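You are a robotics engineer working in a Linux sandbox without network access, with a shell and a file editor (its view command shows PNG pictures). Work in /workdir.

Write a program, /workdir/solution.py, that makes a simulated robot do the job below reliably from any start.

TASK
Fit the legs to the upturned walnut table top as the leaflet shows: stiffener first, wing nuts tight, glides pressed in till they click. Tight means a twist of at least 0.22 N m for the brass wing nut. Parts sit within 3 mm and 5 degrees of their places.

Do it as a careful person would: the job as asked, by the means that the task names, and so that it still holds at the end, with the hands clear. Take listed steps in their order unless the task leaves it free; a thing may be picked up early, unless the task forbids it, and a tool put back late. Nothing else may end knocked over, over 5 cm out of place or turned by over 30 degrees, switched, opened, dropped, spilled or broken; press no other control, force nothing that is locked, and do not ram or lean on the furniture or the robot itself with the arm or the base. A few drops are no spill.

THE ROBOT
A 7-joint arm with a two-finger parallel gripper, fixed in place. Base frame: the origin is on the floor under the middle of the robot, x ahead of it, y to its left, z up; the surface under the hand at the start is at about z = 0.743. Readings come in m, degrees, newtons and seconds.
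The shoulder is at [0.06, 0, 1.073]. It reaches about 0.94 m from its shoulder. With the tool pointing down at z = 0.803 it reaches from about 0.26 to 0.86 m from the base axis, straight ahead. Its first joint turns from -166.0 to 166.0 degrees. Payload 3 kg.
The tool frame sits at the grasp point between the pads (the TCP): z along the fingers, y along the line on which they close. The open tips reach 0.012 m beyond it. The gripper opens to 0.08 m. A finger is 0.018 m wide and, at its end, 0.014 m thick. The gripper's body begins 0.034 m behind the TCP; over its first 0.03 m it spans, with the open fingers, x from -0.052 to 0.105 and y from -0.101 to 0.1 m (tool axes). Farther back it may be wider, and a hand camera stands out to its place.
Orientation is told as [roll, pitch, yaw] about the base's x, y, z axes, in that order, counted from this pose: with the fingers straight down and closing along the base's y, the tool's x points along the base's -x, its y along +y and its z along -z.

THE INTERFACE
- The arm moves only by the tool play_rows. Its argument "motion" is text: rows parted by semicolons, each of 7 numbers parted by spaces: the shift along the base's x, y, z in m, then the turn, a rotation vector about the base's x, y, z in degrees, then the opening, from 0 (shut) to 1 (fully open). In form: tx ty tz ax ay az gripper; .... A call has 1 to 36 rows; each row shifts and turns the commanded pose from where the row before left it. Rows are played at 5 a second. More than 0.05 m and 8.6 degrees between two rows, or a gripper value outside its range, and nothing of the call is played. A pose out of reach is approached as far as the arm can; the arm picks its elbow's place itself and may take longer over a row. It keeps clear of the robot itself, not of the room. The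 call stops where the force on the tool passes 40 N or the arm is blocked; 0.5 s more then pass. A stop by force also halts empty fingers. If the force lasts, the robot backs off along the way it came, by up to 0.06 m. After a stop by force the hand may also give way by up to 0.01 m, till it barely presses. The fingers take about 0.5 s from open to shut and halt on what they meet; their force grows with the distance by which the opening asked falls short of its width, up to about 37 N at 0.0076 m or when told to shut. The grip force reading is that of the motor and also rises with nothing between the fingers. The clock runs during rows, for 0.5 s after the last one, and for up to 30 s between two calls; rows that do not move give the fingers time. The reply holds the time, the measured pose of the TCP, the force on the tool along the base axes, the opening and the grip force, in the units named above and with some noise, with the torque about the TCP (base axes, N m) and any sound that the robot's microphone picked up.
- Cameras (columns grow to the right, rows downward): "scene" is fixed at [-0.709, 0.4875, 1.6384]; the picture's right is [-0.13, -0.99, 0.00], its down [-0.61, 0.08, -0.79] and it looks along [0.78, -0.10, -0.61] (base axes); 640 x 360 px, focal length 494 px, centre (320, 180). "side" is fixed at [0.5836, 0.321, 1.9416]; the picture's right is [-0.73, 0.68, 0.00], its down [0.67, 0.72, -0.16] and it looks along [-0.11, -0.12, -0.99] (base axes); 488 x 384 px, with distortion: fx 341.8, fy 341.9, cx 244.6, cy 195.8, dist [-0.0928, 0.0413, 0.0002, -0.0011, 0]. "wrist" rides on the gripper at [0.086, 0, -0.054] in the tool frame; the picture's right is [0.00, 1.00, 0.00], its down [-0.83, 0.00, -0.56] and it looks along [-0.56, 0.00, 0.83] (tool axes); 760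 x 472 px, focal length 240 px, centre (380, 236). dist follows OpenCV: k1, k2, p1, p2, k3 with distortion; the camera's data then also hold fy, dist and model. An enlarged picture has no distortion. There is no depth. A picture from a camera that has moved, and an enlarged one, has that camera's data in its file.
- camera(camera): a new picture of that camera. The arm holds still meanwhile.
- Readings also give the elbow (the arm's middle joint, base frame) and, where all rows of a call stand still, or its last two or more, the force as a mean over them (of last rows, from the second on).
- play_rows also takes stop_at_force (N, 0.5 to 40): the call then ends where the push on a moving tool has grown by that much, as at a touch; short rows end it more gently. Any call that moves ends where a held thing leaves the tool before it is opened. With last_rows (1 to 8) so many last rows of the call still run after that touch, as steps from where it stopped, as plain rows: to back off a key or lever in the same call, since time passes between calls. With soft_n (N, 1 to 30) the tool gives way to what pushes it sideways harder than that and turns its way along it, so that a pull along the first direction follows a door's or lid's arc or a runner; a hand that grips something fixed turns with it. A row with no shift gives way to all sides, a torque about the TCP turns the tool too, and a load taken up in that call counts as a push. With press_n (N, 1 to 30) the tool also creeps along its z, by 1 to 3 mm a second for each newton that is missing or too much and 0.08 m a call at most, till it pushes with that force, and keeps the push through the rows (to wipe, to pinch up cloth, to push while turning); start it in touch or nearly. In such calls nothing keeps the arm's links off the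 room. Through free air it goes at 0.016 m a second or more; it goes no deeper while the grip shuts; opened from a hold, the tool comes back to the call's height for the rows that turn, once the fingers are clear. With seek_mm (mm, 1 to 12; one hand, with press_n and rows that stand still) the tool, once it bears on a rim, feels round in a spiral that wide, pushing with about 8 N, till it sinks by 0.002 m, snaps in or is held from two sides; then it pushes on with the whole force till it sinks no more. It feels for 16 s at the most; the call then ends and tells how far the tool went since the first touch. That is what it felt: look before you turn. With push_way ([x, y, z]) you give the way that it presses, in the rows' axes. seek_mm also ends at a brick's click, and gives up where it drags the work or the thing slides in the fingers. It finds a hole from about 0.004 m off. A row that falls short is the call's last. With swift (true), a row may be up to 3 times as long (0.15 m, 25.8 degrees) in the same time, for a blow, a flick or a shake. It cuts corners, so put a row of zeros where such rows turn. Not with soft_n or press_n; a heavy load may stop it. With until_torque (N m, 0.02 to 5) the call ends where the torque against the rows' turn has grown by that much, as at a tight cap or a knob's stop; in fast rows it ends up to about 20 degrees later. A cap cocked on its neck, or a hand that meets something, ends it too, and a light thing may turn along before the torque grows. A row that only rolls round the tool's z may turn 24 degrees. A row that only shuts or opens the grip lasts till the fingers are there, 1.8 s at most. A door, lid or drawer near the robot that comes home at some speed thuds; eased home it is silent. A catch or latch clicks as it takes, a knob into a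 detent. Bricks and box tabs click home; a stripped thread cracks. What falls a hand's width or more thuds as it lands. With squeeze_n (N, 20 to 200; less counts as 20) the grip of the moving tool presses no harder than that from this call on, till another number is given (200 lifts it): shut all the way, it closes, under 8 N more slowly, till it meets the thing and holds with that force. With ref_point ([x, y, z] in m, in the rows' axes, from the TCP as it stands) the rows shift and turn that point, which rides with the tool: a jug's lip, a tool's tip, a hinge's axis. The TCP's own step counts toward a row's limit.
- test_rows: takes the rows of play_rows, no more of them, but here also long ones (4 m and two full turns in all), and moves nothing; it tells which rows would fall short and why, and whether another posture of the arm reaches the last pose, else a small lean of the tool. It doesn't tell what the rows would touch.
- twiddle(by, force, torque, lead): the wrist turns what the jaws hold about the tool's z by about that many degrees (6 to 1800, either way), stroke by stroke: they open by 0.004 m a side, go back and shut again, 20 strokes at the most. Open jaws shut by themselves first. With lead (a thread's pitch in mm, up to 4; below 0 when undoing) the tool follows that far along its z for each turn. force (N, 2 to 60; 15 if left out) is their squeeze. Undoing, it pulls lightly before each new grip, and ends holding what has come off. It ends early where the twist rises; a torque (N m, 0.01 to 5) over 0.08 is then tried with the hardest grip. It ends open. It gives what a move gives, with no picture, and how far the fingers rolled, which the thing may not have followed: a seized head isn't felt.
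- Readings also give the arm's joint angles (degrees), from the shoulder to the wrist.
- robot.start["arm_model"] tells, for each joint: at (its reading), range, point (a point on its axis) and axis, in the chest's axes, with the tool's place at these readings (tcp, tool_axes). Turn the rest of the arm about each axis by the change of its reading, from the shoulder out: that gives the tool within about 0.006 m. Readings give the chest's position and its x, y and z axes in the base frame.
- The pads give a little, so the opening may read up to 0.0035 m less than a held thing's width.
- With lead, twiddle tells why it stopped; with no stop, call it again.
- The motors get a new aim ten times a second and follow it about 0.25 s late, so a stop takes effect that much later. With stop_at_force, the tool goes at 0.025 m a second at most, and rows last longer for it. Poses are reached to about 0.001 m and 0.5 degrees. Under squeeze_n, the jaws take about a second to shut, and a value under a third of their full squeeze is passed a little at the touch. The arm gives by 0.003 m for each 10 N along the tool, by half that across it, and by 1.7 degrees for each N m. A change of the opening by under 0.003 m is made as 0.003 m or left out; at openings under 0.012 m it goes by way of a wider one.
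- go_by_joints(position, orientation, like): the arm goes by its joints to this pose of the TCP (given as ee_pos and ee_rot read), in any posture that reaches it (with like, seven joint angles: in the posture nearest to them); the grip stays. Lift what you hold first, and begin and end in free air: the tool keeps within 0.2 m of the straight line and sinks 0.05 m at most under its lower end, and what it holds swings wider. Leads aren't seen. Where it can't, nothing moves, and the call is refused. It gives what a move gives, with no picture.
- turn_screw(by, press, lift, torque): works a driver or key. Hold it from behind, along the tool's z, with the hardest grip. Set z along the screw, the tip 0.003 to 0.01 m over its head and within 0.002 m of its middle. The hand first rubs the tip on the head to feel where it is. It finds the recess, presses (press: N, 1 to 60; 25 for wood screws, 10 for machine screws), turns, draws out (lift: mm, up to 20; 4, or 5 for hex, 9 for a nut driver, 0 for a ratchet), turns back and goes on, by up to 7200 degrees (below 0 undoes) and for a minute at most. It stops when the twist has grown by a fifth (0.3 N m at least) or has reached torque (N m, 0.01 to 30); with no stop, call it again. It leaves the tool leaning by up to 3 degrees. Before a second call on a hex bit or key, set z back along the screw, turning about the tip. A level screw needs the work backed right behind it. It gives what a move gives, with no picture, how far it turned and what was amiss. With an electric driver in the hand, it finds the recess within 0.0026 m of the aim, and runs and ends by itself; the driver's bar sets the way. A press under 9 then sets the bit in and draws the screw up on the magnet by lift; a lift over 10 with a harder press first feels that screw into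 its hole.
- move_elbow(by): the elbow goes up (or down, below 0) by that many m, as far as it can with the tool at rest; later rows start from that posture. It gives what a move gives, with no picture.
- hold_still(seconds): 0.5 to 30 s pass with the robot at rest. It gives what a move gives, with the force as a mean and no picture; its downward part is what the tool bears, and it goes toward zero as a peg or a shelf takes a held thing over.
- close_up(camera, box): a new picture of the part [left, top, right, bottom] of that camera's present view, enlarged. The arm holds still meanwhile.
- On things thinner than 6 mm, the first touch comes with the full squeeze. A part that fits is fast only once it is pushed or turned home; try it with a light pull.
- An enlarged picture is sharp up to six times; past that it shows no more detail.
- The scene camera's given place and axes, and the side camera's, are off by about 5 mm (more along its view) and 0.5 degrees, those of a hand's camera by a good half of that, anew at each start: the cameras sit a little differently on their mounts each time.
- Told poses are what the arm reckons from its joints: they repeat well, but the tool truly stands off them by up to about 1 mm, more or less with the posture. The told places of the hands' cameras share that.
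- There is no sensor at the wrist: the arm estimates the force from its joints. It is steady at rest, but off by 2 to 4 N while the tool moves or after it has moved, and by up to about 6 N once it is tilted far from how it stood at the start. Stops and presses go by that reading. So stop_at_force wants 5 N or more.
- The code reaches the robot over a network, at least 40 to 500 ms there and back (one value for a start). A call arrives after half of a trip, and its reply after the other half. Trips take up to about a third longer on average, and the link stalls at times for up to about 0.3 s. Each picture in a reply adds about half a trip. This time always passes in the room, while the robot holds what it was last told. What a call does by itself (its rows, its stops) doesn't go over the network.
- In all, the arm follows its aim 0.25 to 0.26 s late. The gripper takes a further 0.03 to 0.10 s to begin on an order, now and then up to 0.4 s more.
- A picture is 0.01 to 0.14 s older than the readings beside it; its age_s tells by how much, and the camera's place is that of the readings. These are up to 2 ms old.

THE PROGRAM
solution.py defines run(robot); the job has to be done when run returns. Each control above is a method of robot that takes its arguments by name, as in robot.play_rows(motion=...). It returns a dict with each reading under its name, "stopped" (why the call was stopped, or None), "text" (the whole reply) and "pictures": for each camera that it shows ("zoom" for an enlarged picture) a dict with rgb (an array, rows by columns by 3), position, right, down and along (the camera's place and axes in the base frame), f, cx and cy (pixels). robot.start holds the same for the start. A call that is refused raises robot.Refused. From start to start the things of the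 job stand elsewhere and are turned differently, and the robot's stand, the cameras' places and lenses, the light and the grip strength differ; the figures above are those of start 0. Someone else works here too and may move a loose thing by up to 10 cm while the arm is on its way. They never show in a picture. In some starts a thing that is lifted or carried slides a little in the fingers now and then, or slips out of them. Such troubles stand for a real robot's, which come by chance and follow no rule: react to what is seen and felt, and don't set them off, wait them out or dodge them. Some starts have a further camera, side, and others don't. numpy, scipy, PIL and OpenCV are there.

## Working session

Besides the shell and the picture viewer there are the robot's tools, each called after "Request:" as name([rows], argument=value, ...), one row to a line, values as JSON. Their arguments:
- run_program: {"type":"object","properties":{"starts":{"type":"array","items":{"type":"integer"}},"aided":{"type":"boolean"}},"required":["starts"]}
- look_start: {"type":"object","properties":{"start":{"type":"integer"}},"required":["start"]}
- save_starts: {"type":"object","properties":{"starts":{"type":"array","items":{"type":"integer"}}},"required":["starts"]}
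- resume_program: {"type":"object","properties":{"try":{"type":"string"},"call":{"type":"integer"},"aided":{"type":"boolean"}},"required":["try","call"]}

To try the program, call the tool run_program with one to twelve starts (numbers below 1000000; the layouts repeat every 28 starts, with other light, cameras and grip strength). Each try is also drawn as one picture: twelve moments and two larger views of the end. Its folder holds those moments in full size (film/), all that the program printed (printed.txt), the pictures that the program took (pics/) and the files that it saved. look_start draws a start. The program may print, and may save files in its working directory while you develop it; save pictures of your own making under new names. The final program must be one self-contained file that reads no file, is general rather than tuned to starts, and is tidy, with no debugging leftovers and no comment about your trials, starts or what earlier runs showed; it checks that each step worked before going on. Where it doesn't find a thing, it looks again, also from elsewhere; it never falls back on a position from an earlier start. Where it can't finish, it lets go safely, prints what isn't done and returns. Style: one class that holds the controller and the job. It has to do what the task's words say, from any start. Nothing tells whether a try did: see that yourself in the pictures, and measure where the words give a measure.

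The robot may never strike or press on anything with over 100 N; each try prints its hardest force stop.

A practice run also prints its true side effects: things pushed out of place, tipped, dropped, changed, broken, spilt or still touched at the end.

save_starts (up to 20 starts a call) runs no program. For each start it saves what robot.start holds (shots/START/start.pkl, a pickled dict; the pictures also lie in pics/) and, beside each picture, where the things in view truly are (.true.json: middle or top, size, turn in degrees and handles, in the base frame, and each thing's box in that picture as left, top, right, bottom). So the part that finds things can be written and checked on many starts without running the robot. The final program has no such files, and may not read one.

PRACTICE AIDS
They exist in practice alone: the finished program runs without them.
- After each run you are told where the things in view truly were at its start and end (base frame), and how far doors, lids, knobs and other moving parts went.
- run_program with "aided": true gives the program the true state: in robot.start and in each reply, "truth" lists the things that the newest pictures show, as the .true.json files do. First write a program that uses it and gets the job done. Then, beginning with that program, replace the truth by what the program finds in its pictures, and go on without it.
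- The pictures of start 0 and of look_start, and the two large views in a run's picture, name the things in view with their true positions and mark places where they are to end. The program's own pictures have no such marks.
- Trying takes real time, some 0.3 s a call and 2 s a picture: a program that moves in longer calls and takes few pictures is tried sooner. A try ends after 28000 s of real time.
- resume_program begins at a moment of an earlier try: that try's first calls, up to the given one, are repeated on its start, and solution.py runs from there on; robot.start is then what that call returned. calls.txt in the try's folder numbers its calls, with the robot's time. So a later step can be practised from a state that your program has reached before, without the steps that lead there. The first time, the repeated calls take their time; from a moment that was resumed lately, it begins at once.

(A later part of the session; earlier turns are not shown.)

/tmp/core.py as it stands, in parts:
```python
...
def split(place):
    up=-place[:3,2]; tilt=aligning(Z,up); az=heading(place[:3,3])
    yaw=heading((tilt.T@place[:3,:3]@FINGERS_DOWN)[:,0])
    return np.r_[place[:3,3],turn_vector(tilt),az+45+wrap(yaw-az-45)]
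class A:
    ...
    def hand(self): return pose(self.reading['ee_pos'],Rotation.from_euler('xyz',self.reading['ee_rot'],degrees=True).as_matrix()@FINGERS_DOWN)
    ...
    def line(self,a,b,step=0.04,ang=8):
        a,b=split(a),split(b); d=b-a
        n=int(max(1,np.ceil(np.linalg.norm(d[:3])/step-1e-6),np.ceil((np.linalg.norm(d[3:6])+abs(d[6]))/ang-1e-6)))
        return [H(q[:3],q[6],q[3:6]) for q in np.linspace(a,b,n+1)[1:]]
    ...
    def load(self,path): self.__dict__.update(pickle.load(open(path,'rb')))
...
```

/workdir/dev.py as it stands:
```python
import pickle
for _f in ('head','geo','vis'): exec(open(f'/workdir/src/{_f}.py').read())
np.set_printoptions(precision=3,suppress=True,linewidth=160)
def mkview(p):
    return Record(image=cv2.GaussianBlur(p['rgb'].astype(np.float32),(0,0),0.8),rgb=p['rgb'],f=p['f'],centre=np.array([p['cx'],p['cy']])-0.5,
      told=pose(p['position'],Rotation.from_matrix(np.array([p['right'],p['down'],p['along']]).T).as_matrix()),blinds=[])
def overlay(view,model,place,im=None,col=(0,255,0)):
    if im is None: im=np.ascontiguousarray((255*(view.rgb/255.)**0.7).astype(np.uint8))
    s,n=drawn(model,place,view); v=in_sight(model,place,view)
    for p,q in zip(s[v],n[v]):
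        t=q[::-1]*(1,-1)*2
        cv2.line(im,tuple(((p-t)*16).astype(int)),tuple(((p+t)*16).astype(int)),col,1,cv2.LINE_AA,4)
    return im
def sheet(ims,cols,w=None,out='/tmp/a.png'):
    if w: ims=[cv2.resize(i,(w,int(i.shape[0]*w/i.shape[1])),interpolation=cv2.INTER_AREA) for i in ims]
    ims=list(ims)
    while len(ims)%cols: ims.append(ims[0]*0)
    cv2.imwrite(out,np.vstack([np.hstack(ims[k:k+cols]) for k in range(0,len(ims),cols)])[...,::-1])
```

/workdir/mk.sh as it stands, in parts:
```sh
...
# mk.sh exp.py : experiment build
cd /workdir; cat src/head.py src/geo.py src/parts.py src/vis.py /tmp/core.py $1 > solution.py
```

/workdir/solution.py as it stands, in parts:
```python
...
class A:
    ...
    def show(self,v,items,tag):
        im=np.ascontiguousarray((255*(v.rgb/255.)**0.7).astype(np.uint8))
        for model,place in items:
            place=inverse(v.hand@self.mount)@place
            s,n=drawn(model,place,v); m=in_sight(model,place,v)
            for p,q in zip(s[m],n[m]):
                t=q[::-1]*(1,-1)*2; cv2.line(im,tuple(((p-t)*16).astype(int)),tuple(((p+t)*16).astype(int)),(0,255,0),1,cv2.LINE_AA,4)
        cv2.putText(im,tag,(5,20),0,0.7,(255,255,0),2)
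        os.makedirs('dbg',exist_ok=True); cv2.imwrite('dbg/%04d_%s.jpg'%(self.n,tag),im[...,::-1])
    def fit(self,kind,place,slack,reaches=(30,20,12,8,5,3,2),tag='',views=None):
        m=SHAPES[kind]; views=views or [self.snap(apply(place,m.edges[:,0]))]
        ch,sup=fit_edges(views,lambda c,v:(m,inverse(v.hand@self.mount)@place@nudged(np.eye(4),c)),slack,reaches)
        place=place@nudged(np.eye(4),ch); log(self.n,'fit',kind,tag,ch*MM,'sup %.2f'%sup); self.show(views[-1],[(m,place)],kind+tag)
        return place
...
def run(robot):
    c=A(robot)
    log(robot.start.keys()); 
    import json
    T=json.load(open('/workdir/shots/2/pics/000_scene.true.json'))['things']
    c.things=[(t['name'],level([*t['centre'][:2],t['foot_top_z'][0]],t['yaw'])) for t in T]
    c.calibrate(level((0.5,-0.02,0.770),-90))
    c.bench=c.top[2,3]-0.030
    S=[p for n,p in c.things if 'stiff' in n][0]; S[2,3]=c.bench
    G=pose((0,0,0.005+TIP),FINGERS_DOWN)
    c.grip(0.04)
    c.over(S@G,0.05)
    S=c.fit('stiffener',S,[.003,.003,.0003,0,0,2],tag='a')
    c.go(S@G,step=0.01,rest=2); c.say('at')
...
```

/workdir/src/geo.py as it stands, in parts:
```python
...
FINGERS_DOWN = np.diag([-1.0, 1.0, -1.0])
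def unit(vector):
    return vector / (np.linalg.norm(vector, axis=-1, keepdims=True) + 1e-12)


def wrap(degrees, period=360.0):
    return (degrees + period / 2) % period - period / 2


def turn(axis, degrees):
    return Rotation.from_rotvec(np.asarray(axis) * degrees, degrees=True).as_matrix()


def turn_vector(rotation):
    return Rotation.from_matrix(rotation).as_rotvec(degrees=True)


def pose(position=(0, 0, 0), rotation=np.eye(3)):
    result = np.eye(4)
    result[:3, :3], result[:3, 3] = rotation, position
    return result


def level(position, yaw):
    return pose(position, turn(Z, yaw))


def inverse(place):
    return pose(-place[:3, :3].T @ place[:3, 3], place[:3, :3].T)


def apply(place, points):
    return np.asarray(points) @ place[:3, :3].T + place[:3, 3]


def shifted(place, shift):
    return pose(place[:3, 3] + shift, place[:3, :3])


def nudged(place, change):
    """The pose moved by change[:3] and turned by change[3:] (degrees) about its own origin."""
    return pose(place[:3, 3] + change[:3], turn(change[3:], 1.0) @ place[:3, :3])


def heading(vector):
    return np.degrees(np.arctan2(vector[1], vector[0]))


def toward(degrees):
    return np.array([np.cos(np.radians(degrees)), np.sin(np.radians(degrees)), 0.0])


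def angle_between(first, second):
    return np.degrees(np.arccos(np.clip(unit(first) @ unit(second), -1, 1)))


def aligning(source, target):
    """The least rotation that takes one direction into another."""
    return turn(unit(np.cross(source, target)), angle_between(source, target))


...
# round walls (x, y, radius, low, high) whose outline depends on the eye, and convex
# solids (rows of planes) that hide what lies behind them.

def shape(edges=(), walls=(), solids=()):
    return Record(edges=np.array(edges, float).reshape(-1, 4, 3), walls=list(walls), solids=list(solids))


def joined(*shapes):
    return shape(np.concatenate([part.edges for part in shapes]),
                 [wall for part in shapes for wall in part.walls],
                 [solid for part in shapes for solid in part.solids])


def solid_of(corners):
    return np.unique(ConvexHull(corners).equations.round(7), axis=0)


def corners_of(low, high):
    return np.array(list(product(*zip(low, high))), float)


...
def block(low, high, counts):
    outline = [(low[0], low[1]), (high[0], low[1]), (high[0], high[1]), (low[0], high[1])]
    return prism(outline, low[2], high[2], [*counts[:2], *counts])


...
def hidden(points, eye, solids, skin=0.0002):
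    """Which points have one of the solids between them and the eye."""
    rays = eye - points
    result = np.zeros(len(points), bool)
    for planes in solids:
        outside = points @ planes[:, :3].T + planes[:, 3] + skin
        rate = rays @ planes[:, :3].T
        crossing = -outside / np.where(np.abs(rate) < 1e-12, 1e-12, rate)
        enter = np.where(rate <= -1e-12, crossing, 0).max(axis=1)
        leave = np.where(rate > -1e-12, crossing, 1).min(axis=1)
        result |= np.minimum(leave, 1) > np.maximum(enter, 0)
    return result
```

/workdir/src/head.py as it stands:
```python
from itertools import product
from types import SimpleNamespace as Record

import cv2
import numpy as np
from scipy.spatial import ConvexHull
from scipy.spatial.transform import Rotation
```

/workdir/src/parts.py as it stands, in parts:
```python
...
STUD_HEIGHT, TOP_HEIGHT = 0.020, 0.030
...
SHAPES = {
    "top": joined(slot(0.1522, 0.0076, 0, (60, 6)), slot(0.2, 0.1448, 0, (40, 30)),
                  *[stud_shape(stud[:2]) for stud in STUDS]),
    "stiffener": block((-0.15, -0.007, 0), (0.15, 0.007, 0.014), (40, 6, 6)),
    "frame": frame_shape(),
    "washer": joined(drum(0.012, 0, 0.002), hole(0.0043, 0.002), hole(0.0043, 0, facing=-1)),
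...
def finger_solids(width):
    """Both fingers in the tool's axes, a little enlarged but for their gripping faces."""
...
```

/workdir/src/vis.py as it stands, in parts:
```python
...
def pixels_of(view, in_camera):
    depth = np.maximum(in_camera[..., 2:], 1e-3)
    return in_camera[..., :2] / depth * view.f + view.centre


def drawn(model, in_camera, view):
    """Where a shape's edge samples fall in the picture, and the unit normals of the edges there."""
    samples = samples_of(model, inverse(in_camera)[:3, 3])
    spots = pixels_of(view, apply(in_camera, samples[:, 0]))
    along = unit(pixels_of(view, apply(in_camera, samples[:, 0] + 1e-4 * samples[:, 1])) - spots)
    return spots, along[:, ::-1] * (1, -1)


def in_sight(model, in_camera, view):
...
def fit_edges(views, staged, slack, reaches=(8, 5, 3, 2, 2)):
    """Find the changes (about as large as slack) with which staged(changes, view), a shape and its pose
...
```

```bash
cd /workdir/runs/008_start2; cat log.txt; ls dbg; cat calls.txt | tail -25 | cut -c1-200
```

```text
dict_keys(['stopped', 'text', 'clock', 'ee_pos', 'ee_rot', 'force', 'torque', 'gripper_width', 'finger_force', 'joint angles', 'elbow', 'chest position', 'chest axes', 'truth', 'pictures', 'arm_model'])
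calib [ 0.16 -0.05  1.16  0.05 -0.01  0.02] [-2.76 -2.34  1.22  0.18  0.02  0.15] 0.9216191172599792
18 STOP pos [ 577.  -378.7  825.8] lag [ 1.  -0.7 16.7  0.   0.  -0.1] F [-0.5  0.9  1.2] T [ 0.03 -0.02  0.12] w 0.04 ff 0.1 stopped in row 5: the force on the tool passed its limit at 40 N (the readings are from after the stop); the commanded pose is now the measured one 
19 fit stiffener a [-1.43 -0.06 -0.04  0.    0.    0.36] sup 0.91
20 STOP pos [ 580.4 -378.   821.3] lag [ 5.8   0.3  62.3   3.88 -0.93  0.45] F [-0.7  0.4  0.2] T [-0.09 -0.12  0.  ] w 0.04 ff 0.1 stopped in row 4: the force on the tool passed its limit at 53 N (the readings are from after the stop); the commanded pose is now the measured one 
20 at pos [ 580.4 -378.   821.3] lag [0. 0. 0. 0. 0. 0.] F [-0.7  0.4  0.2] T [-0.09 -0.12  0.  ] w 0.04 ff 0.1 stopped in row 4: the force on the tool passed its limit at 53 N (the readings are from after the stop); the commanded pose is now the measured one 
21 shut pos [ 579.6 -380.   822.1] lag [-0.8  -2.    0.8  -0.97  0.36 -0.12] F [-0.8  0.  -0.6] T [ 0.02 -0.01  0.05] w 0.0 ff 24.8  
22 lift pos [ 579.4 -379.6  882.2] lag [-1.   -1.6   0.9  -1.05  0.24 -0.12] F [0.2 0.  0.1] T [-0.07 -0.02  0.1 ] w 0.0 ff 24.2  
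23 fit stiffener held [ 0.06  0.07  0.19 -0.02 -0.6  -0.03] sup 0.14
26 over pos [498.7 -22.  800.3] lag [-1.5  -2.1   1.4  -0.22 -0.85 -0.4 ] F [-0.7  0.8  1. ] T [ 0.   -0.03  0.2 ] w 0.0 ff 25.2  
SAVED s1 26
27 fit stiffener held2 [-0.01  0.21 -0.05 -0.04 -0.14  0.4 ] sup 0.41
28 2mm pos [499.5 -21.9 791.8] lag [-1.   -2.    0.9  -0.12 -0.85  0.  ] F [-0.7  1.  -0.8] T [-0.02 -0.12  0.24] w 0.0 ff 25.0  
[-0.7  -2.06  2.87 -0.12 -0.85 -0.04]
29 down pos [499.7 -22.  790.9] lag [-0.8  -2.1   1.   -0.12 -0.85  0.  ] F [-1.3  1.1  0.2] T [ 0.02 -0.21  0.3 ] w 0.0 ff 24.7  
[-0.5  -2.16  1.97 -0.12 -0.85 -0.04]
30 down pos [499.6 -22.1 789.7] lag [-0.9  -2.2   0.8  -0.12 -0.85  0.  ] F [-0.7  1.6  0.6] T [-0.04 -0.12  0.29] w 0.0 ff 24.7  
[-0.6  -2.26  0.77 -0.12 -0.85 -0.04]
31 down pos [499.9 -21.9 788.9] lag [-0.6  -2.    1.   -0.12 -0.85  0.  ] F [-1.6  0.6 -0.4] T [ 0.03 -0.17  0.25] w 0.0 ff 25.0  
[-0.3  -2.06 -0.03 -0.12 -0.85 -0.04]
32 down pos [499.7 -22.1 787.8] lag [-0.8  -2.2   0.9  -0.12 -0.85  0.  ] F [-1.5  1.2 -1. ] T [-0.05 -0.13  0.25] w 0.0 ff 25.0  
[-0.5  -2.26 -1.13 -0.12 -0.85 -0.04]
33 down pos [499.5 -22.  786.8] lag [-1.   -2.1   0.9  -0.12 -0.85  0.  ] F [-1.1  1.3 -0.2] T [-0.05 -0.1   0.27] w 0.0 ff 25.0  
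[-0.7  -2.16 -2.13 -0.12 -0.85 -0.04]
34 down pos [499.6 -21.9 785.8] lag [-0.9  -2.    0.9  -0.12 -0.85  0.  ] F [-0.2  1.2  0. ] T [-0.05 -0.03  0.22] w 0.0 ff 25.0  
[-0.6  -2.06 -3.13 -0.12 -0.85 -0.04]
36 open pos [499.6 -21.9 785.9] lag [-0.9  -2.    1.   -0.12 -0.85 -0.5 ] F [0.3 1.3 0.9] T [-0.02  0.07  0.21] w 0.03 ff 0.0  
clock: 51.7
ee_pos: [0.4991, -0.0213, 0.8355]
ee_rot: [-0.8, 0.8, 89.1]
force: [-0.3, 1.1, 0.1]
mean force: [-0.64, 0.94, 0.44]
torque: [-0.04, -0.02, -0.09]
gripper_width: 0.03
finger_force: 0.0
joint angles: [-36.9, 11.7, 31.1, 148.9, -18.8, 21.3, -77.9]
elbow: [0.1921, -0.0459, 1.368]
joints allow a turn about the tool's z of: [210.0, -160.0]
chest position: [-0.0, -0.0001, 1.0729]
chest axes: [[1.0, 0.0, 0.0], [0.0, 1.0, 0.0], [0.0, 0.0, 1.0]]
stops so far: 2, the hardest at 53 N
SAVED s2 38
0014_calib.jpg
0019_stiffenera.jpg
0023_stiffenerheld.jpg
0027_stiffenerheld2.jpg
0027_wide.jpg
0035_in.jpg
0038_rel.jpg
14 20.1 s close_up
15 21.9 s play_rows
16 22.7 s play_rows
17 25.5 s play_rows
18 27.1 s play_rows
19 27.2 s close_up
20 28.7 s play_rows
21 29.9 s play_rows
22 31.7 s play_rows
23 31.8 s close_up
24 33.0 s play_rows
25 35.8 s play_rows
26 37.6 s play_rows
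27 37.7 s camera
28 39.9 s play_rows
29 41.3 s play_rows
30 42.7 s play_rows
31 44.1 s play_rows
32 45.5 s play_rows
33 46.9 s play_rows
34 48.3 s play_rows
35 48.4 s camera
36 49.7 s play_rows
37 51.7 s play_rows
38 51.8 s camera
```

View /workdir/runs/008_start2/film.png

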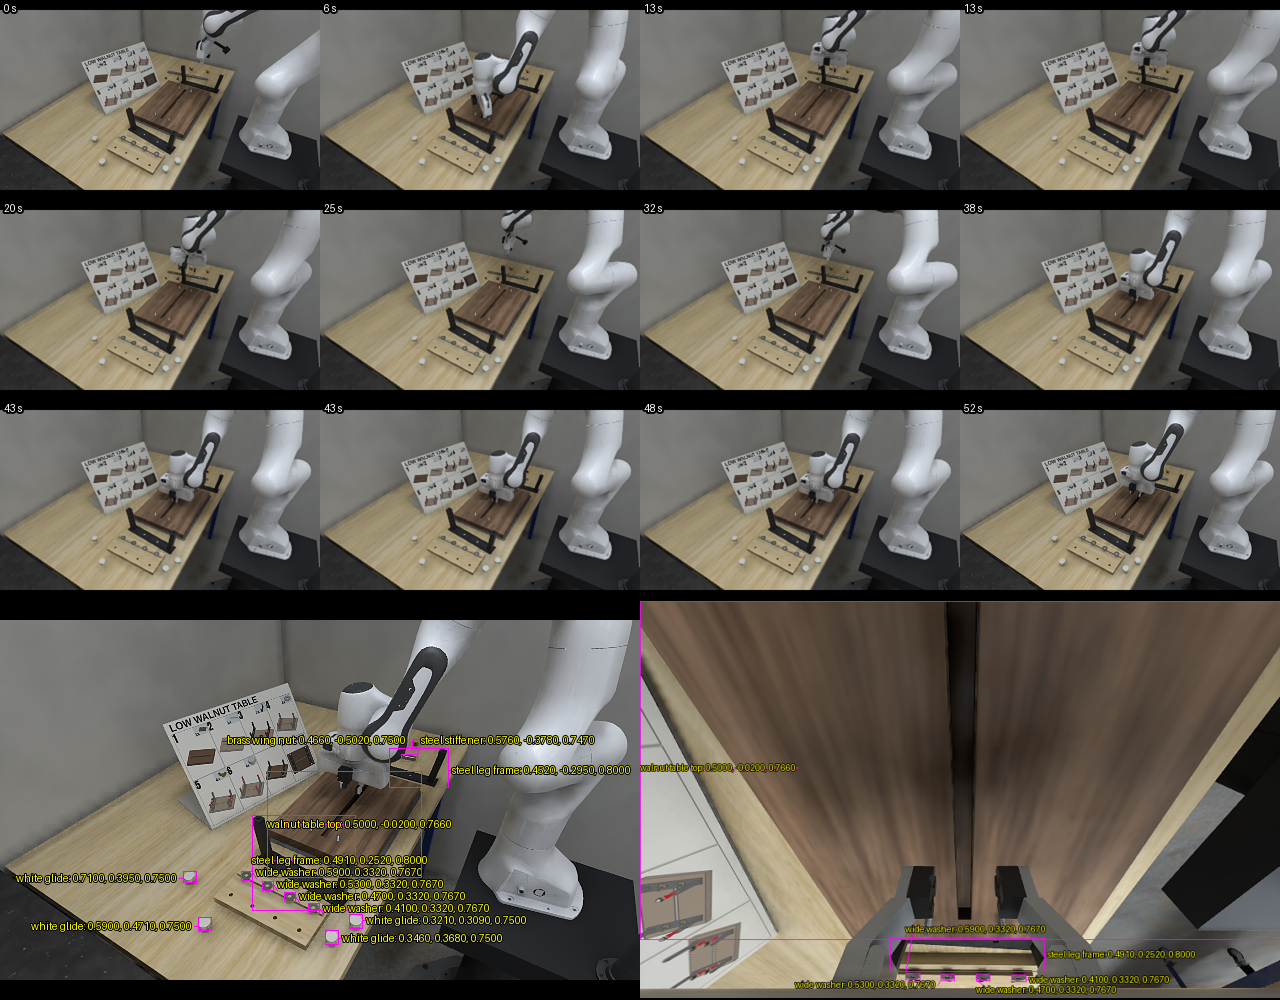

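```bash
cd /workdir; cat > /tmp/lay.py <<'EOF'
import json,glob,pickle,numpy as np
W={}
for s in range(14):
    T={}
    for d in (s,s+28):
      if d!=s: continue
      for f in glob.glob(f'shots/{d}/pics/*.true.json'):
        for t in json.load(open(f))['things']: T[(t['name'],tuple(t['centre']))]=t
    W[s]=list(T.values())
    out=[]
    for t in sorted(T.values(),key=lambda t:t['name']):
        c=np.array(t['centre'][:2])-(0.06,0); r=np.hypot(*c); az=np.degrees(np.arctan2(c[1],c[0]))
        if 'stiff' in t['name']: out.append('BAR r%.3f rel%.0f'%(r,(t['yaw']-az+90)%180-90))
        elif 'frame' in t['name']: out.append('F%.2f'%r)
        elif 'top' in t['name']: out.append('TOP%.2f'%r)
        elif 'washer' in t['name']: 
            if r>0.76: out.append('w%.2f'%r)
        elif r>0.76 or t['tilt']: out.append('%s%.3f(%s)'%(t['name'].split()[-1],r,(t['tilt'] if 'glide' in t['name'] else '%.0f'%((t['yaw']-az+90)%180-90))))
    print(s,len(T),' '.join(out))
pickle.dump(W,open('/tmp/W.pkl','wb'))
EOF
python3 /tmp/lay.py; python3 - <<'EOF'
import pickle
s=pickle.load(open('/workdir/shots/2/start.pkl','rb'))
for j in s['arm_model']['joints'] if 'joints' in s['arm_model'] else s['arm_model']: print(j)
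print({k:v for k,v in s['arm_model'].items() if k!='joints'})
EOF
```

```text
0 16 F0.47 F0.60 BAR r0.862 rel26 TOP0.46 glide0.715(90)
1 16 nut0.772(-61) F0.65 F0.57 BAR r0.616 rel26 TOP0.56 glide0.838(180) glide0.777(0) glide0.803(0)
2 16 F0.50 F0.49 BAR r0.640 rel44 TOP0.44 glide0.761(0)
3 16 nut0.794(26) F0.51 F0.55 BAR r0.579 rel41 glide0.787(0)
4 16 nut0.802(64) nut0.847(86) F0.70 F0.65 BAR r0.781 rel36 glide0.884(0) w0.77
5 16 nut0.832(-69) F0.62 F0.63 BAR r0.529 rel-41 TOP0.51 glide0.785(180)
6 16 nut0.801(51) F0.60 F0.61 BAR r0.374 rel-81 glide0.782(0) glide0.782(0) glide0.831(0)
7 16 F0.62 F0.55 BAR r0.731 rel-68 glide0.854(0)
8 16 nut0.874(90) F0.66 F0.62 BAR r0.817 rel33 TOP0.56 glide0.791(0) glide0.773(0) glide0.796(0)
9 16 nut0.793(78) F0.61 F0.65 BAR r0.595 rel29 TOP0.54 glide0.871(0) w0.77
10 16 F0.56 F0.62 BAR r0.509 rel30 TOP0.46 glide0.816(0) glide0.815(0)
11 16 nut0.786(-5) F0.71 F0.58 BAR r0.673 rel25 TOP0.61 glide0.870(0) glide0.787(0) w0.77 w0.82
12 16 F0.53 F0.48 BAR r0.723 rel18 TOP0.45 glide0.846(0)
13 16 nut0.790(-83) F0.56 F0.70 BAR r0.599 rel33 TOP0.46 glide0.820(0)
at
range
point
axis
slides
tcp
tool_axes
{'at': [-20.29, -29.37, -1.93, 156.23, -1.18, 53.12, -21.25], 'range': [[-164.0, 164.0], [-99.0, 99.0], [-164.0, 164.0], [6.0, 174.0], [-164.0, 164.0], [-33.0, 179.0], [-209.0, 119.0]], 'point': [[0.06, 0.0, 0.0], [0.06, 0.0, 0.0], [-0.0853, 0.0537, 0.2754], [-0.0189, 0.0262, 0.3158], [0.3129, -0.1047, 0.1514], [0.3129, -0.1047, 0.1514], [0.3949, -0.1366, 0.0444]], 'axis': [[0.0, 0.0, 1.0], [0.3467, 0.938, 0.0], [-0.46, 0.17, 0.8715], [0.374, 0.9273, 0.0165], [0.7456, -0.29, -0.6], [0.3626, 0.9319, 0.0001], [0.0002, 0.0, -1.0]], 'slides': [False, False, False, False, False, False, False], 'tcp': [0.3949, -0.1366, -0.0556], 'tool_axes': [[-1.0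, 0.0002, -0.0002], [0.0002, 1.0, 0.0], [0.0002, 0.0, -1.0]]}
```

```bash
cd /workdir; python3 - <<'EOF'
import re
g=open('src/geo.py').read()
g=g.replace('''# solids (rows of planes) that hide what lies behind them.

def shape(edges=(), walls=(), solids=()):
    return Record(edges=np.array(edges, float).reshape(-1, 4, 3), walls=list(walls), solids=list(solids))
''','''# solids (corners and planes) that hide what lies behind them.

def shape(edges=(), walls=(), solids=()):
    return Record(edges=np.array(edges, float).reshape(-1, 4, 3), walls=list(walls), solids=list(solids))
''')
g=g.replace('''    return np.unique(ConvexHull(corners).equations.round(7), axis=0)
''','''    return Record(corners=corners, planes=np.unique(ConvexHull(corners).equations.round(7), axis=0))


def skin_of(hulls, spacing):
    """Points all over the surfaces of convex bodies, each given by its corners."""
    points = []
    for corners in hulls:
        for first, second, third in corners[ConvexHull(corners).simplices]:
            longest = np.linalg.norm([second - first, third - second, first - third], axis=1).max()
            shares = np.linspace(0, 1, int(longest / spacing) + 2)
            out, across = (values.reshape(-1, 1) for values in np.meshgrid(shares, shares))
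            points.append(first + out * (second - first + across * (third - second)))
    points = np.vstack([*hulls, *points])
    return points[np.unique((points / spacing).round(), axis=0, return_index=True)[1]]
''')
g=g.replace('''    for planes in solids:
        outside = points @ planes[:, :3].T + planes[:, 3] + skin
        rate = rays @ planes[:, :3].T
''','''    for solid in solids:
        outside = points @ solid.planes[:, :3].T + solid.planes[:, 3] + skin
        rate = rays @ solid.planes[:, :3].T
''')
open('src/geo.py','w').write(g)
p=open('src/parts.py').read()
p=p.replace('''    "stiffener":''','''    "holder": joined(block((-0.052, -0.12, 0), (0.052, 0.12, 0.018), (14, 30, 2)),
                     block((0.0235, -0.115, 0.018), (0.0325, 0.115, 0.026), (2, 24, 1))),
    "stiffener":''')
p=p.rstrip()+'''


'''
open('src/parts.py','w').write(p)
open('src/plan.py','w').write('''# ---------------------------------------------------------------- room for the hand
# A chart holds the height of the highest thing over each cell of the bench, once for each margin.

TIP, OPEN = 0.0129, 0.08
SHOULDER = np.array([0.06, 0.0, 1.073])
CELL, CHART_CORNER, CHART_SIZE = 0.002, np.array([-0.3, -1.0]), (750, 1000)
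TIGHT, ROOMY, TRAVEL = (0.002, 0.006), (0.006, 0.016), (0.016, 0.016)

SKINS = {kind: skin_of([solid.corners for solid in model.solids], CELL) for kind, model in SHAPES.items()}
SKINS["top"] = np.vstack([SKINS["top"], skin_of([corners_of((-0.2, -0.145, -0.001), (0.2, 0.145, 0))], CELL)])
CAMERA_BOX = corners_of((-0.014,) * 3, (0.014,) * 3) @ turn(Y, -34).T + (0.092, 0, -0.062)
BODY_SKIN = skin_of([np.vstack([corners_of((-0.022, -0.102, -0.05), (0.022, 0.102, -0.034)),
                                corners_of((-0.032, -0.104, -0.125), (0.032, 0.104, -0.08))]),
                     corners_of((-0.053, -0.017, -0.08), (-0.02, 0.017, -0.035)),
                     np.vstack([CAMERA_BOX, corners_of((0.02, -0.014, -0.125), (0.03, 0.014, -0.095))]),
                     corners_of((-0.048, -0.09, -0.2), (0.048, 0.09, -0.103))], 0.01)
FINGER_SKIN = skin_of([corners_of((-0.009, 0, -0.008), (0.009, 0.0145, TIP)), finger_solids(0.0)[3]], 0.004)
BOWL = np.array([turn(Z, yaw) @ turn(Y, pitch) @ X for yaw in range(0, 360, 20) for pitch in range(0, 91, 20)])


def cells_of(points):
    return tuple(np.clip(((points[:, :2] - CHART_CORNER) / CELL).astype(int), 0, np.array(CHART_SIZE) - 1).T)


def chart_of(clouds, floor):
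    heights = np.full(CHART_SIZE, floor, np.float32)
    for points in clouds:
        np.maximum.at(heights, cells_of(points), points[:, 2].astype(np.float32))
    sizes = {margin: 2 * round(margin / CELL) + 1 for margin in TIGHT + ROOMY}
    return {margin: cv2.dilate(heights, cv2.getStructuringElement(cv2.MORPH_ELLIPSE, (size, size)))
            for margin, size in sizes.items()}


def depth_in(heights, points):
    """How far the points would have to rise to be clear."""
    return float((heights[cells_of(points)] - points[:, 2]).max())


def finger_skin(width):
    return np.vstack([(FINGER_SKIN + (0, width / 2, 0)) * (1, side, 1) for side in (-1, 1)])


def wrist_of(hand):
    """The two ends of the short link behind the hand."""
    front = hand[:3, 3] - 0.2104 * hand[:3, 2]
    back = SHOULDER - front
    return front, front + 0.088 * unit(back - (back @ hand[:3, 2]) * hand[:3, 2])


def stretch_of(hand):
    return np.linalg.norm(wrist_of(hand)[1] - SHOULDER)


def arm_skin(hand):
    front, wrist = wrist_of(hand)
    forearm = unit(unit(SHOULDER - wrist) + 0.15 * Z)
    side = 0.04 * unit(np.cross(forearm, Z))
    centres = [front, *(wrist + length * forearm + way * side for length in (0, 0.06, 0.12, 0.2) for way in (-1, 1))]
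    return (np.array(centres)[:, None] + 0.055 * BOWL).reshape(-1, 3)


def body_depth(chart, hand, margin):
    return depth_in(chart[margin], np.vstack([apply(hand, BODY_SKIN), arm_skin(hand)])) + margin / 2


def hand_at(position, yaw, tilt=(0, 0, 0)):
    return pose(position, turn(tilt, 1.0) @ turn(Z, yaw) @ FINGERS_DOWN)


def stance_of(hand):
    """The hand's pose as position, tilt and yaw, the yaw counted the way that the last joint can turn."""
    tilt, middle = aligning(-Z, hand[:3, 2]), heading(hand[:3, 3] - SHOULDER) + 45
    yaw = heading(-(tilt.T @ hand[:3, 0]))
    return np.r_[hand[:3, 3], turn_vector(tilt), middle + wrap(yaw - middle)]


def twist_of(hand):
    """How far the last joint is from the middle of its range."""
    return abs(stance_of(hand)[6] - heading(hand[:3, 3] - SHOULDER) - 45)


def way_between(start, end, step=0.04, angle=8.0):
    first, last = stance_of(start), stance_of(end)
    change = last - first
    count = max(np.linalg.norm(change[:3]) / step, (np.linalg.norm(change[3:6]) + abs(change[6])) / angle, 1)
    stances = np.linspace(first, last, int(np.ceil(count - 1e-6)) + 1)[1:]
    return [hand_at(stance[:3], stance[6], stance[3:6]) for stance in stances]


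''')
open('dev.py','w').write(open('dev.py').read().replace("('head','geo','vis')","('head','geo','parts','vis','plan')"))
EOF
python3 - <<'EOF'
import time; t=time.time()
exec(open('/workdir/dev.py').read())
print(time.time()-t,{k:len(v) for k,v in SKINS.items()},len(BODY_SKIN),len(FINGER_SKIN), FINGER_SKIN.min(0),FINGER_SKIN.max(0))
t=time.time(); ch=chart_of([apply(level((.5,0,.77),-90),SKINS['top']),apply(level((.5,.27,.74),-90),SKINS['frame'])],0.74); print(time.time()-t)
t=time.time()
for k in range(100): d=body_depth(ch,hand_at((.5,.2,.76),k*3),0.006)
print((time.time()-t)/100,d)
for tilt,r in ((0,.798),(20,.855),(35,.881),(45,.887)): print(stretch_of(hand_at((0.06+r,0,0.755),0,(0,-tilt,0))))
print(stance_of(hand_at((.5,.2,.76),150,(10,20,0))))
EOF
```

```text
Traceback (most recent call last):
  File "<stdin>", line 3, in <module>
NameError: name 'SKINS' is not defined
```

```bash
cd /workdir; cat > dev.py <<'EOF'
import pickle,time,os,glob,json
for _f in ('head','geo','parts','vis','plan','find'):
    if os.path.exists(f'/workdir/src/{_f}.py'): exec(open(f'/workdir/src/{_f}.py').read())
np.set_printoptions(precision=3,suppress=True,linewidth=160)
def mkview(p):
    return Record(image=cv2.GaussianBlur(p['rgb'].astype(np.float32),(0,0),0.8),rgb=p['rgb'],f=p['f'],centre=np.array([p['cx'],p['cy']])-0.5,
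      told=pose(p['position'],Rotation.from_matrix(np.array([p['right'],p['down'],p['along']]).T).as_matrix()),blinds=[])
def overlay(view,model,place,im=None,col=(0,255,0)):
    if im is None: im=np.ascontiguousarray((255*(view.rgb/255.)**0.7).astype(np.uint8))
    s,n=drawn(model,place,view); v=in_sight(model,place,view)
    for p,q in zip(s[v],n[v]):
        t=q[::-1]*(1,-1)*2
        cv2.line(im,tuple(((p-t)*16).astype(int)),tuple(((p+t)*16).astype(int)),col,1,cv2.LINE_AA,4)
    return im
def sheet(ims,cols,w=None,out='/tmp/a.png'):
    if w: ims=[cv2.resize(i,(w,int(i.shape[0]*w/i.shape[1])),interpolation=cv2.INTER_AREA) for i in ims]
    ims=list(ims)
    while len(ims)%cols: ims.append(ims[0]*0)
    cv2.imwrite(out,np.vstack([np.hstack(ims[k:k+cols]) for k in range(0,len(ims),cols)])[...,::-1])
EOF
python3 - <<'EOF'
import time; t=time.time()
exec(open('/workdir/dev.py').read())
print(time.time()-t,{k:len(v) for k,v in SKINS.items()},len(BODY_SKIN),len(FINGER_SKIN), FINGER_SKIN.min(0),FINGER_SKIN.max(0))
t=time.time(); ch=chart_of([apply(level((.5,0,.77),-90),SKINS['top']),apply(level((.5,.27,.74),-90),SKINS['frame'])],0.74); print(time.time()-t)
t=time.time()
for k in range(100): d=body_depth(ch,hand_at((.5,.2,.76),k*3),0.006)
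print((time.time()-t)/100,d)
for tilt,r in ((0,.798),(20,.855),(35,.881),(45,.887)): print(stretch_of(hand_at((0.06+r,0,0.755),0,(0,-tilt,0))))
print(stance_of(hand_at((.5,.2,.76),150,(10,20,0))))
EOF
```

```text
1.3727385997772217 {'top': 29809, 'holder': 16883, 'stiffener': 4614, 'frame': 12456, 'washer': 274, 'nut': 522, 'glide': 556} 1721 411 [-0.012  0.    -0.046] [0.012 0.036 0.013]
0.016009092330932617
0.0001683354377746582 -0.004090934363278456
0.71810706722616
0.7163104203658949
0.7156334939368821
0.7145238033889537
[  0.5    0.2    0.76  10.    20.     0.   150.  ]
```

```bash
cd /workdir; cat >> src/plan.py <<'EOF'
def strain_of(chart, hand):
    """How awkward a pose of the hand is; infinite where it is out of reach or has no room."""
    stretch, twist = stretch_of(hand), twist_of(hand)
    if stretch > 0.713 or twist > 155 or body_depth(chart, hand, TIGHT[1]) > 0:
        return np.inf
    return (200 * max(0.0, stretch - 0.695) + (twist / 130) ** 4 + angle_between(hand[:3, 2], -Z) / 20
            + 1.5 * (body_depth(chart, hand, ROOMY[1]) > 0))


def pinches_of(kind, place):
    """Ways to take a part: point, closing direction and width in the part's axes, how far
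    the pads should and must reach below that point, and a cost."""
    lying = abs(place[2, 2]) < 0.97
    round_about = [toward(yaw) for yaw in range(0, 180, 15)]
    if lying:
        round_about = [place[:3, :3].T @ unit(np.cross(place[:3, 2], Z))]
    if kind == "stiffener":
        return [((x, 0, 0.007), Y, 0.014, 0.002, -0.001, 60 * abs(x)) for x in np.linspace(-0.08, 0.08, 9)]
    if kind == "frame":
        return [((0, y, 0.002), X, 0.048, 0.0012, 0.0005, 60 * abs(y)) for y in (-0.024, -0.016, 0.016, 0.024)]
    if kind == "washer":
        return [((0, 0, 0.001), way, 0.024, 0.0035, 0.0, 0) for way in round_about]
    if kind == "glide":
        return [((0, 0, 0.018 if lying else 0.0155), way, 0.026, 0.005, 0.002, 0) for way in round_about]
    hub = [((0, 0, 0.005), toward(90 + yaw), 0.016, 0.0035, 0.0, abs(yaw) / 15) for yaw in (0, -10, 10, -20, 20)]
    return hub + [((0, 0, 0.015), X, 0.039, 0.007, 0.004, 2)]


def grips_on(thing, chart, others, leans=(0, 10, 20, 30, 38, 45, 50)):
    """All poses in which the hand can take a thing, given the charts with and without that thing."""
    found = []
    for point, closing, width, wanted, needed, cost in pinches_of(thing.kind, thing.place):
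        point, closing, opening = apply(thing.place, point), thing.place[:3, :3] @ closing, width + 0.014
        if abs(closing[2]) > 0.35:
            continue
        fingers = finger_skin(opening)
        for side, lean in product((-90, 90), sorted({*leans, *-np.array(leans)})):
            rotation = turn(Z, heading(closing) + side) @ turn(Y, lean) @ FINGERS_DOWN
            hand = pose(point - rotation @ (0, 0, 0.0038), rotation)
            lowest = apply(hand, fingers)[:, 2].min()
            hand[2, 3] += point[2] - wanted - 0.003 * abs(np.sin(np.radians(lean))) - lowest
            hand[2, 3] += max(0.0, depth_in(others[TIGHT[0]], apply(hand, fingers)) + 0.0007)
            placed = apply(hand, fingers)
            if point[2] - placed[:, 2].min() < needed:
                continue
            strain = cost + strain_of(chart, hand) + 1.5 * (depth_in(others[ROOMY[0]], placed) > 0)
            if np.isfinite(strain):
                found.append(Record(hand=hand, width=width, opening=opening, cost=strain))
    return found


EOF
cat > src/job.py <<'EOF'
# ---------------------------------------------------------------- the controller and the job

MOUNT = pose((0.0861, 0, -0.0543), turn(Y, -34.216) @ turn(Z, 90))
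PLAIN_LENS = Record(f=240.0, centre=np.array([380.0, 236.0]))


class Setback(Exception):
    """A step did not work out and has to be tried again."""


class TableFitter:
    def __init__(self, robot):
        self.robot, self.reading = robot, robot.start
        self.aim, self.opening, self.mount = self.hand, self.width, MOUNT
        self.top, self.things, self.fixtures = None, [], []
        self.cargo, self.held = None, None

    # ------------------------------------------------------------ readings

    @property
    def hand(self):
        attitude = Rotation.from_euler("xyz", self.reading["ee_rot"], degrees=True).as_matrix()
        return pose(self.reading["ee_pos"], attitude @ FINGERS_DOWN)

    @property
    def width(self):
        return self.reading["gripper_width"]

    @property
    def bench(self):
        return self.top[2, 3] - TOP_HEIGHT

    def chart(self, without=None):
        standing = [thing for thing in self.things if thing is not without and thing is not self.cargo]
        return chart_of([apply(self.top, SKINS["top"]), *self.fixtures,
                         *(apply(thing.place, SKINS[thing.kind]) for thing in standing)], self.bench)

    # ------------------------------------------------------------ moving

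    def rows_through(self, way):
        rows, aim = [], self.aim
        for target in way:
            change = change_between(aim, target)
            change = np.r_[change[:3].round(4), change[3:].round(1)]
            aim = nudged(aim, change)
            rows.append(" ".join(f"{value:.4f}" for value in (*change, min(1.0, self.opening / OPEN))))
        return "; ".join(rows), aim

    def play(self, way, **options):
        """Take the hand through these poses; tells why it was stopped, if it was."""
        for first in range(0, len(way), 36):
            motion, self.aim = self.rows_through(way[first:first + 36])
            self.reading = self.robot.play_rows(motion=motion, **options)
            if self.reading["stopped"]:
                self.aim = self.hand
                return self.reading["stopped"]
        return None

    def move(self, target, step=0.02, angle=8.0, **options):
        return self.play(way_between(self.aim, target, step, angle) + [target], **options)

    def rise(self, height, step=0.01):
        return self.move(shifted(self.aim, height * Z), step)

    def grip(self, opening, **options):
        self.opening = opening
        return self.play([self.aim] * 2, **options)

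    def resync(self):
        """In free air, take a lasting gap between the commanded and the measured pose into account."""
        gap = change_between(self.aim, self.hand)
        gap[:3] *= np.linalg.norm(gap[:3]) > 0.0005
        gap[3:] *= np.linalg.norm(gap[3:]) > 0.55
        self.aim = nudged(self.aim, gap)
        return gap.any()

    def settle(self, target):
        """Come down on a pose in free air, more exactly than a plain move does."""
        for _ in range(4):
            self.play(way_between(self.aim, shifted(target, 0.004 * Z), 0.01) + [target] * 3)
            if not self.resync():
                break

    def travel(self, target):
        """Go up, across over everything on the bench, and down to the target."""
        chart = self.chart()
        skin = finger_skin(max(self.width, self.opening))
        if self.cargo:
            skin = np.vstack([skin, apply(self.held, SKINS[self.cargo.kind][::5])])
        height = max(hand[2, 3] + max(0.0, body_depth(chart, hand, TRAVEL[1]) + 0.006,
                                      depth_in(chart[TRAVEL[0]], apply(hand, skin)) + 0.014)
                     for hand in [self.aim, *way_between(self.aim, target, 0.012, 4.0)])
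        up, over = (shifted(hand, (height - hand[2, 3]) * Z) for hand in (self.aim, target))
        way = (way_between(self.aim, up, 0.025) + [up] + way_between(up, over, 0.035) + [over] * 2
               + way_between(over, target, 0.02) + [target] * 2)
        stopped = self.play(way)
        if stopped:
            raise Setback(stopped)
        self.resync()

    def in_reach(self, target):
        motion, _ = self.rows_through(way_between(self.aim, target, 0.1, 25.0))
        return "fall short" not in self.robot.test_rows(motion=motion)["text"]

    # ------------------------------------------------------------ looking

    def look(self, points=None):
        """A picture from the wrist camera, enlarged round these points if there are any."""
        if points is None:
            picture = self.robot.camera(camera="wrist")["pictures"]["wrist"]
        else:
            size = 2 * PLAIN_LENS.centre
            spots = np.clip(pixels_of(PLAIN_LENS, apply(inverse(self.hand @ self.mount), points)), 0, size)
            half = np.clip((np.ptp(spots, axis=0) / size).max() * 0.6 + 0.015, 1 / 12, 0.5) * size
            middle = np.clip((spots.min(axis=0) + spots.max(axis=0)) / 2, half, size - half)
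            box = np.r_[middle - half, middle + half].round().astype(int).tolist()
            picture = self.robot.close_up(camera="wrist", box=box)["pictures"]["zoom"]
        blinds = [solid_of(apply(inverse(self.mount), corners)) for corners in finger_solids(self.width)]
        return Record(rgb=picture["rgb"], image=cv2.GaussianBlur(picture["rgb"].astype(np.float32), (0, 0), 0.8),
                      f=picture["f"], centre=np.array([picture["cx"], picture["cy"]]) - 0.5,
                      hand=self.hand, blinds=blinds)

    def views_of(self, kind, place):
        points = SHAPES[kind].edges[:, 0]
        groups = [points]
        if kind in ("stiffener", "frame"):
            along = points[:, 0 if kind == "stiffener" else 1]
            groups += [points[(side * along > 0.1) & (points[:, 2] < 0.04)] for side in (-1, 1)]
        return [self.look(apply(place, group)) for group in groups]

    def fit(self, kind, place, slack, axes=np.eye(3), views=None, reaches=(30, 20, 12, 8, 5, 3, 2)):
        """Fit a part's shape to new pictures; the slack of its pose is counted along the given axes."""
        def moved(change):
            return nudged(place, (change.reshape(2, 3) @ axes.T).ravel())

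        def staged(change, view):
            return SHAPES[kind], inverse(view.hand @ self.mount) @ moved(change)

        change, support = fit_edges(views or self.views_of(kind, place), staged, slack, reaches)
        return moved(change), support

    def check_cargo(self):
        """Measure how the held part sits between the fingers."""
        slack = (0.002, 0.0003, 0.002, 1.5, 3, 1.5)
        place, support = self.fit(self.cargo.kind, self.hand @ self.held, slack, self.hand[:3, :3])
        self.held = inverse(self.hand) @ place
        return support

    # ------------------------------------------------------------ handling

    def best_seat(self, chart, held, seats):
        costs = [strain_of(chart, seat @ inverse(held)) for seat in seats]
        return min(costs), seats[int(np.argmin(costs))]

    def best_grip(self, thing, seats):
        """The least awkward grip with which the thing can be taken and brought to one of the seats."""
        chart, others = self.chart(), self.chart(without=thing)
        grips = grips_on(thing, chart, others)
        for grip in grips:
            grip.cost += abs(stance_of(grip.hand)[6] - stance_of(self.aim)[6]) / 300
        best = None
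        for grip in sorted(grips, key=lambda grip: grip.cost):
            if best and grip.cost > best.cost:
                break
            grip.cost += self.best_seat(others, inverse(grip.hand) @ thing.place, seats)[0]
            if grip.cost < (best.cost if best else np.inf):
                best = grip
        return best

    def take(self, thing, seats):
        for _ in range(3):
            grip = self.best_grip(thing, seats)
            hover = shifted(grip.hand, 0.04 * Z)
            gap = change_between(self.aim, hover)
            if np.linalg.norm(gap[:3]) < 0.01 and np.linalg.norm(gap[3:]) < 12:
                break
            self.opening = max(grip.opening, 0.05)
            self.travel(hover)
            thing.place, support = self.fit(thing.kind, thing.place, (0.003, 0.003, 0.0003, 0, 0, 3))
        self.opening = grip.opening
        self.settle(shifted(grip.hand, 0.03 * Z))
        self.play(way_between(self.aim, shifted(grip.hand, 0.006 * Z), 0.008) + way_between(
            shifted(grip.hand, 0.006 * Z), grip.hand, 0.002) + [grip.hand])
        self.grip(0.0)
        self.cargo, self.held = thing, inverse(self.hand) @ thing.place
        self.rise(0.03, 0.008)
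        self.check_cargo()

    def bring(self, seats, height):
        """Hold the part this high over the best of the seats; tells which one that is."""
        seat = self.best_seat(self.chart(), self.held, seats)[1]
        self.travel(shifted(seat, height * Z) @ inverse(self.held))
        self.check_cargo()
        self.settle(shifted(seat, height * Z) @ inverse(self.held))
        return seat

    def release(self, gap=0.012):
        self.cargo.place = self.hand @ self.held
        self.cargo = None
        self.grip(self.width + gap)


EOF
python3 - <<'EOF'
g=open('/workdir/src/geo.py').read()
g=g.replace('''def heading(vector):''','''def change_between(start, end):
    return np.r_[end[:3, 3] - start[:3, 3], turn_vector(end[:3, :3] @ start[:3, :3].T)]


def heading(vector):''')
open('/workdir/src/geo.py','w').write(g)
EOF
cat > devjob.py <<'EOF'
import pickle,time,os,json
np.set_printoptions(precision=2,suppress=True,linewidth=200)
LOG=open('log.txt','w')
def log(*a): print(*a,file=LOG,flush=True)
MM=np.array([1e3,1e3,1e3,1,1,1])
KINDS={'steel stiffener':'stiffener','steel leg frame':'frame','wide washer':'washer','brass wing nut':'nut','white glide':'glide'}
class Counted:
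    def __init__(s,robot): s.r=robot; s.n=0; s.start=robot.start; s.Refused=robot.Refused
    def __getattr__(s,k):
        def f(**a):
            s.n+=1; return getattr(s.r,k)(**a)
        return f
class Dev(TableFitter):
    verbose=False
    def __init__(self,robot): super().__init__(Counted(robot))
    def say(self,tag=''):
        r=self.reading
        extra={k:v for k,v in r.items() if k not in('stopped','text','clock','ee_pos','ee_rot','force','torque','gripper_width','finger_force','joint angles','elbow','chest position','chest axes','truth','pictures','arm_model','mean force','stops so far') and 'joints allow' not in k}
        log(self.robot.n,tag,'pos',np.array(r['ee_pos'])*1e3,'lag',change_between(self.aim,self.hand)*MM,'F',np.array(r.get('mean force',r['force'])),'T',np.array(r['torque']),'w',r['gripper_width'],'ff',r['finger_force'],(r['stopped'] or '')[:110],extra or '')
    def play(self,way,**k):
        s=super().play(way,**k)
        if s or self.verbose: self.say('STOP' if s else '')
        return s
    def show(self,v,items,tag):
        im=np.ascontiguousarray((255*(v.rgb/255.)**0.7).astype(np.uint8))
        for kind,place in items:
            place=inverse(v.hand@self.mount)@place; model=SHAPES[kind]
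            s,n=drawn(model,place,v); m=in_sight(model,place,v)
            for p,q in zip(s[m],n[m]):
                t=q[::-1]*(1,-1)*2; cv2.line(im,tuple(((p-t)*16).astype(int)),tuple(((p+t)*16).astype(int)),(0,255,0),1,cv2.LINE_AA,4)
        cv2.putText(im,'%d %s'%(self.robot.n,tag),(5,20),0,0.7,(255,255,0),2)
        os.makedirs('dbg',exist_ok=True); cv2.imwrite('dbg/%04d_%s.jpg'%(self.robot.n,tag),im[...,::-1])
    def fit(self,kind,place,slack,axes=np.eye(3),views=None,**k):
        views=views or self.views_of(kind,place)
        new,sup=super().fit(kind,place,slack,axes,views,**k)
        log(self.robot.n,'fit',kind,'held' if self.cargo else '',(change_between(place,new).reshape(2,3)@axes).ravel()*MM,'sup %.2f'%sup)
        for i,v in enumerate(views): self.show(v,[(kind,new)],kind+str(i))
        return new,sup
    def calibrate0(self,top):
        views=[]
        for sx,seq in ((-1,(-60,30,120)),(1,(120,30,-60))):
            P=apply(top,(sx*0.145,0,0))
            for k,yaw in enumerate(seq):
                self.move(hand_at(P+Z*(0.15 if k!=1 else 0.12),heading(P)+yaw),0.04); self.play([self.aim])
                views.append(self.look(P+corners_of((-.05,-.05,0),(.05,.05,0.02))))
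                if k==1: views.append(self.look())
        m=SHAPES['top']
        ch,sup=fit_edges(views,lambda c,v:(m,inverse(v.hand@MOUNT@nudged(np.eye(4),c[6:]))@nudged(top,c[:6])),[.003,.003,.002,.1,.1,1,.003,.003,.003,.4,.4,.4],(30,30,20,20,12,8,8,5,3,2,2))
        self.mount=MOUNT@nudged(np.eye(4),ch[6:]); self.top=nudged(top,ch[:6]); log('calib',ch[:6]*MM,ch[6:]*MM,sup)
    def from_truth(self,s):
        W=pickle.load(open('/tmp/W.pkl','rb'))[s]
        t=[t for t in W if 'table top' in t['name']][0]
        self.calibrate0(level((*t['centre'][:2],0.770),t['yaw']))
        for t in W:
            if t['name'] in KINDS: self.things.append(Record(kind=KINDS[t['name']],place=level((*t['centre'][:2],round(t['foot_top_z'][0],3)-0.74+self.bench),t['yaw'])))
        c=np.mean([t.place[:3,3] for t in self.things if t.kind=='washer'],0)
        self.fixtures=[apply(pose(c-self.top[:3,:3]@(0.028,0,0.026),self.top[:3,:3]),SKINS['holder'])]
        self.fixtures.append(apply(self.top,skin_of([np.array([[x,y+d,z] for x in(-.25,.25) for d in (0,.005) for y,z in((.18,-.03),(.28,.24))])],0.003)))
    def save(self,name):
        pickle.dump({k:v for k,v in self.__dict__.items() if k not in('robot','reading')},open(name+'.pkl','wb')); log('SAVED',name,self.robot.n)
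    def load(self,path): self.__dict__.update(pickle.load(open(path,'rb')))
    def of(self,kind): return [t for t in self.things if t.kind==kind]
EOF
cat > mk.sh <<'EOF'
#!/bin/bash
# mk.sh exp.py : experiment build
cd /workdir; cat src/head.py src/geo.py src/parts.py src/vis.py $(ls src/find.py 2>/dev/null) src/plan.py src/job.py devjob.py $1 > solution.py
EOF
cat > /tmp/e1.py <<'EOF'
def run(robot):
    c=Dev(robot); c.from_truth(2)
    bar=c.of('stiffener')[0]
    seats=[c.top@level((0,0,-0.004),y) for y in(0,180)]
    c.say('free'); c.take(bar,seats); c.play([c.aim]*5); c.say('held')
    seat=c.bring(seats,0.010)
    c.save('s1')
    for k in range(10):
        c.play([shifted(c.aim,-Z*0.001)]*3); c.say('down'); log('   ',change_between(seat,c.hand@c.held)*MM)
    c.show(c.look(),[],'in')
    c.release(); c.say('open')
    c.rise(0.05)
    c.fit('stiffener',shifted(seat,-0.01*Z),(0.002,0.002,0.003,1,1,1))
    c.save('s2')
EOF
python3 -c "
exec(open('dev.py').read())
print(turn(Y, -34.216) @ turn(Z, 90))"
./mk.sh /tmp/e1.py
```

```text
[[ 0.    -0.827 -0.562]
 [ 1.     0.     0.   ]
 [ 0.    -0.562  0.827]]
```

Request:
run_program(starts=[2], aided=true)

```text
start 2: the program ran to its end; ended at 70 s after 57 calls; force stops 0; side effects: none; picture: runs/009_start2/film.png
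truly, at the start (base frame, m): steel stiffener middle [0.576, -0.378, 0.747], turned 8.0 degrees; steel leg frame middle [0.491, 0.252, 0.8], turned -96.0 degrees; steel leg frame middle [0.452, -0.293, 0.8], turned -89.0 degrees; wide washer middle [0.41, 0.332, 0.767], turned -90.0 degrees; wide washer middle [0.47, 0.332, 0.767], turned -90.0 degrees; wide washer middle [0.53, 0.332, 0.767], turned -90.0 degrees; wide washer middle [0.59, 0.332, 0.767], turned -90.0 degrees; brass wing nut middle [0.466, -0.502, 0.75], turned -39.0 degrees; white glide middle [0.71, 0.395, 0.75], turned 121.0 degrees; brass wing nut middle [0.589, -0.48, 0.75], turned -17.0 degrees; white glide middle [0.321, 0.309, 0.75], turned 0.0 degrees; brass wing nut middle [0.615, -0.302, 0.75], turned 90.0 degrees; white glide middle [0.346, 0.368, 0.75], turned -92.0 degrees; brass wing nut middle [0.691, -0.27, 0.75], turned 123.0 degrees; white glide middle [0.59, 0.471, 0.75], turned 146.0 degrees; walnut table top middle [0.5, -0.02, 0.766], turned -90.0 degrees
truly, at the end (base frame, m): steel stiffener middle [0.5, -0.021, 0.764], turned 90.0 degrees; steel leg frame middle [0.491, 0.252, 0.8], turned -96.0 degrees; steel leg frame middle [0.452, -0.293, 0.8], turned -89.0 degrees; wide washer middle [0.41, 0.332, 0.767], turned -90.0 degrees; wide washer middle [0.47, 0.332, 0.767], turned -90.0 degrees; wide washer middle [0.53, 0.332, 0.767], turned -90.0 degrees; wide washer middle [0.59, 0.332, 0.767], turned -90.0 degrees; brass wing nut middle [0.466, -0.502, 0.75], turned -39.0 degrees; white glide middle [0.71, 0.395, 0.75], turned 121.0 degrees; brass wing nut middle [0.589, -0.48, 0.75], turned -17.0 degrees; white glide middle [0.321, 0.309, 0.75], turned 0.0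 degrees; brass wing nut middle [0.615, -0.302, 0.75], turned 90.0 degrees; white glide middle [0.346, 0.368, 0.75], turned -92.0 degrees; brass wing nut middle [0.691, -0.27, 0.75], turned 123.0 degrees; white glide middle [0.59, 0.471, 0.75], turned 146.0 degrees; walnut table top middle [0.5, -0.02, 0.766], turned -90.0 degrees
```

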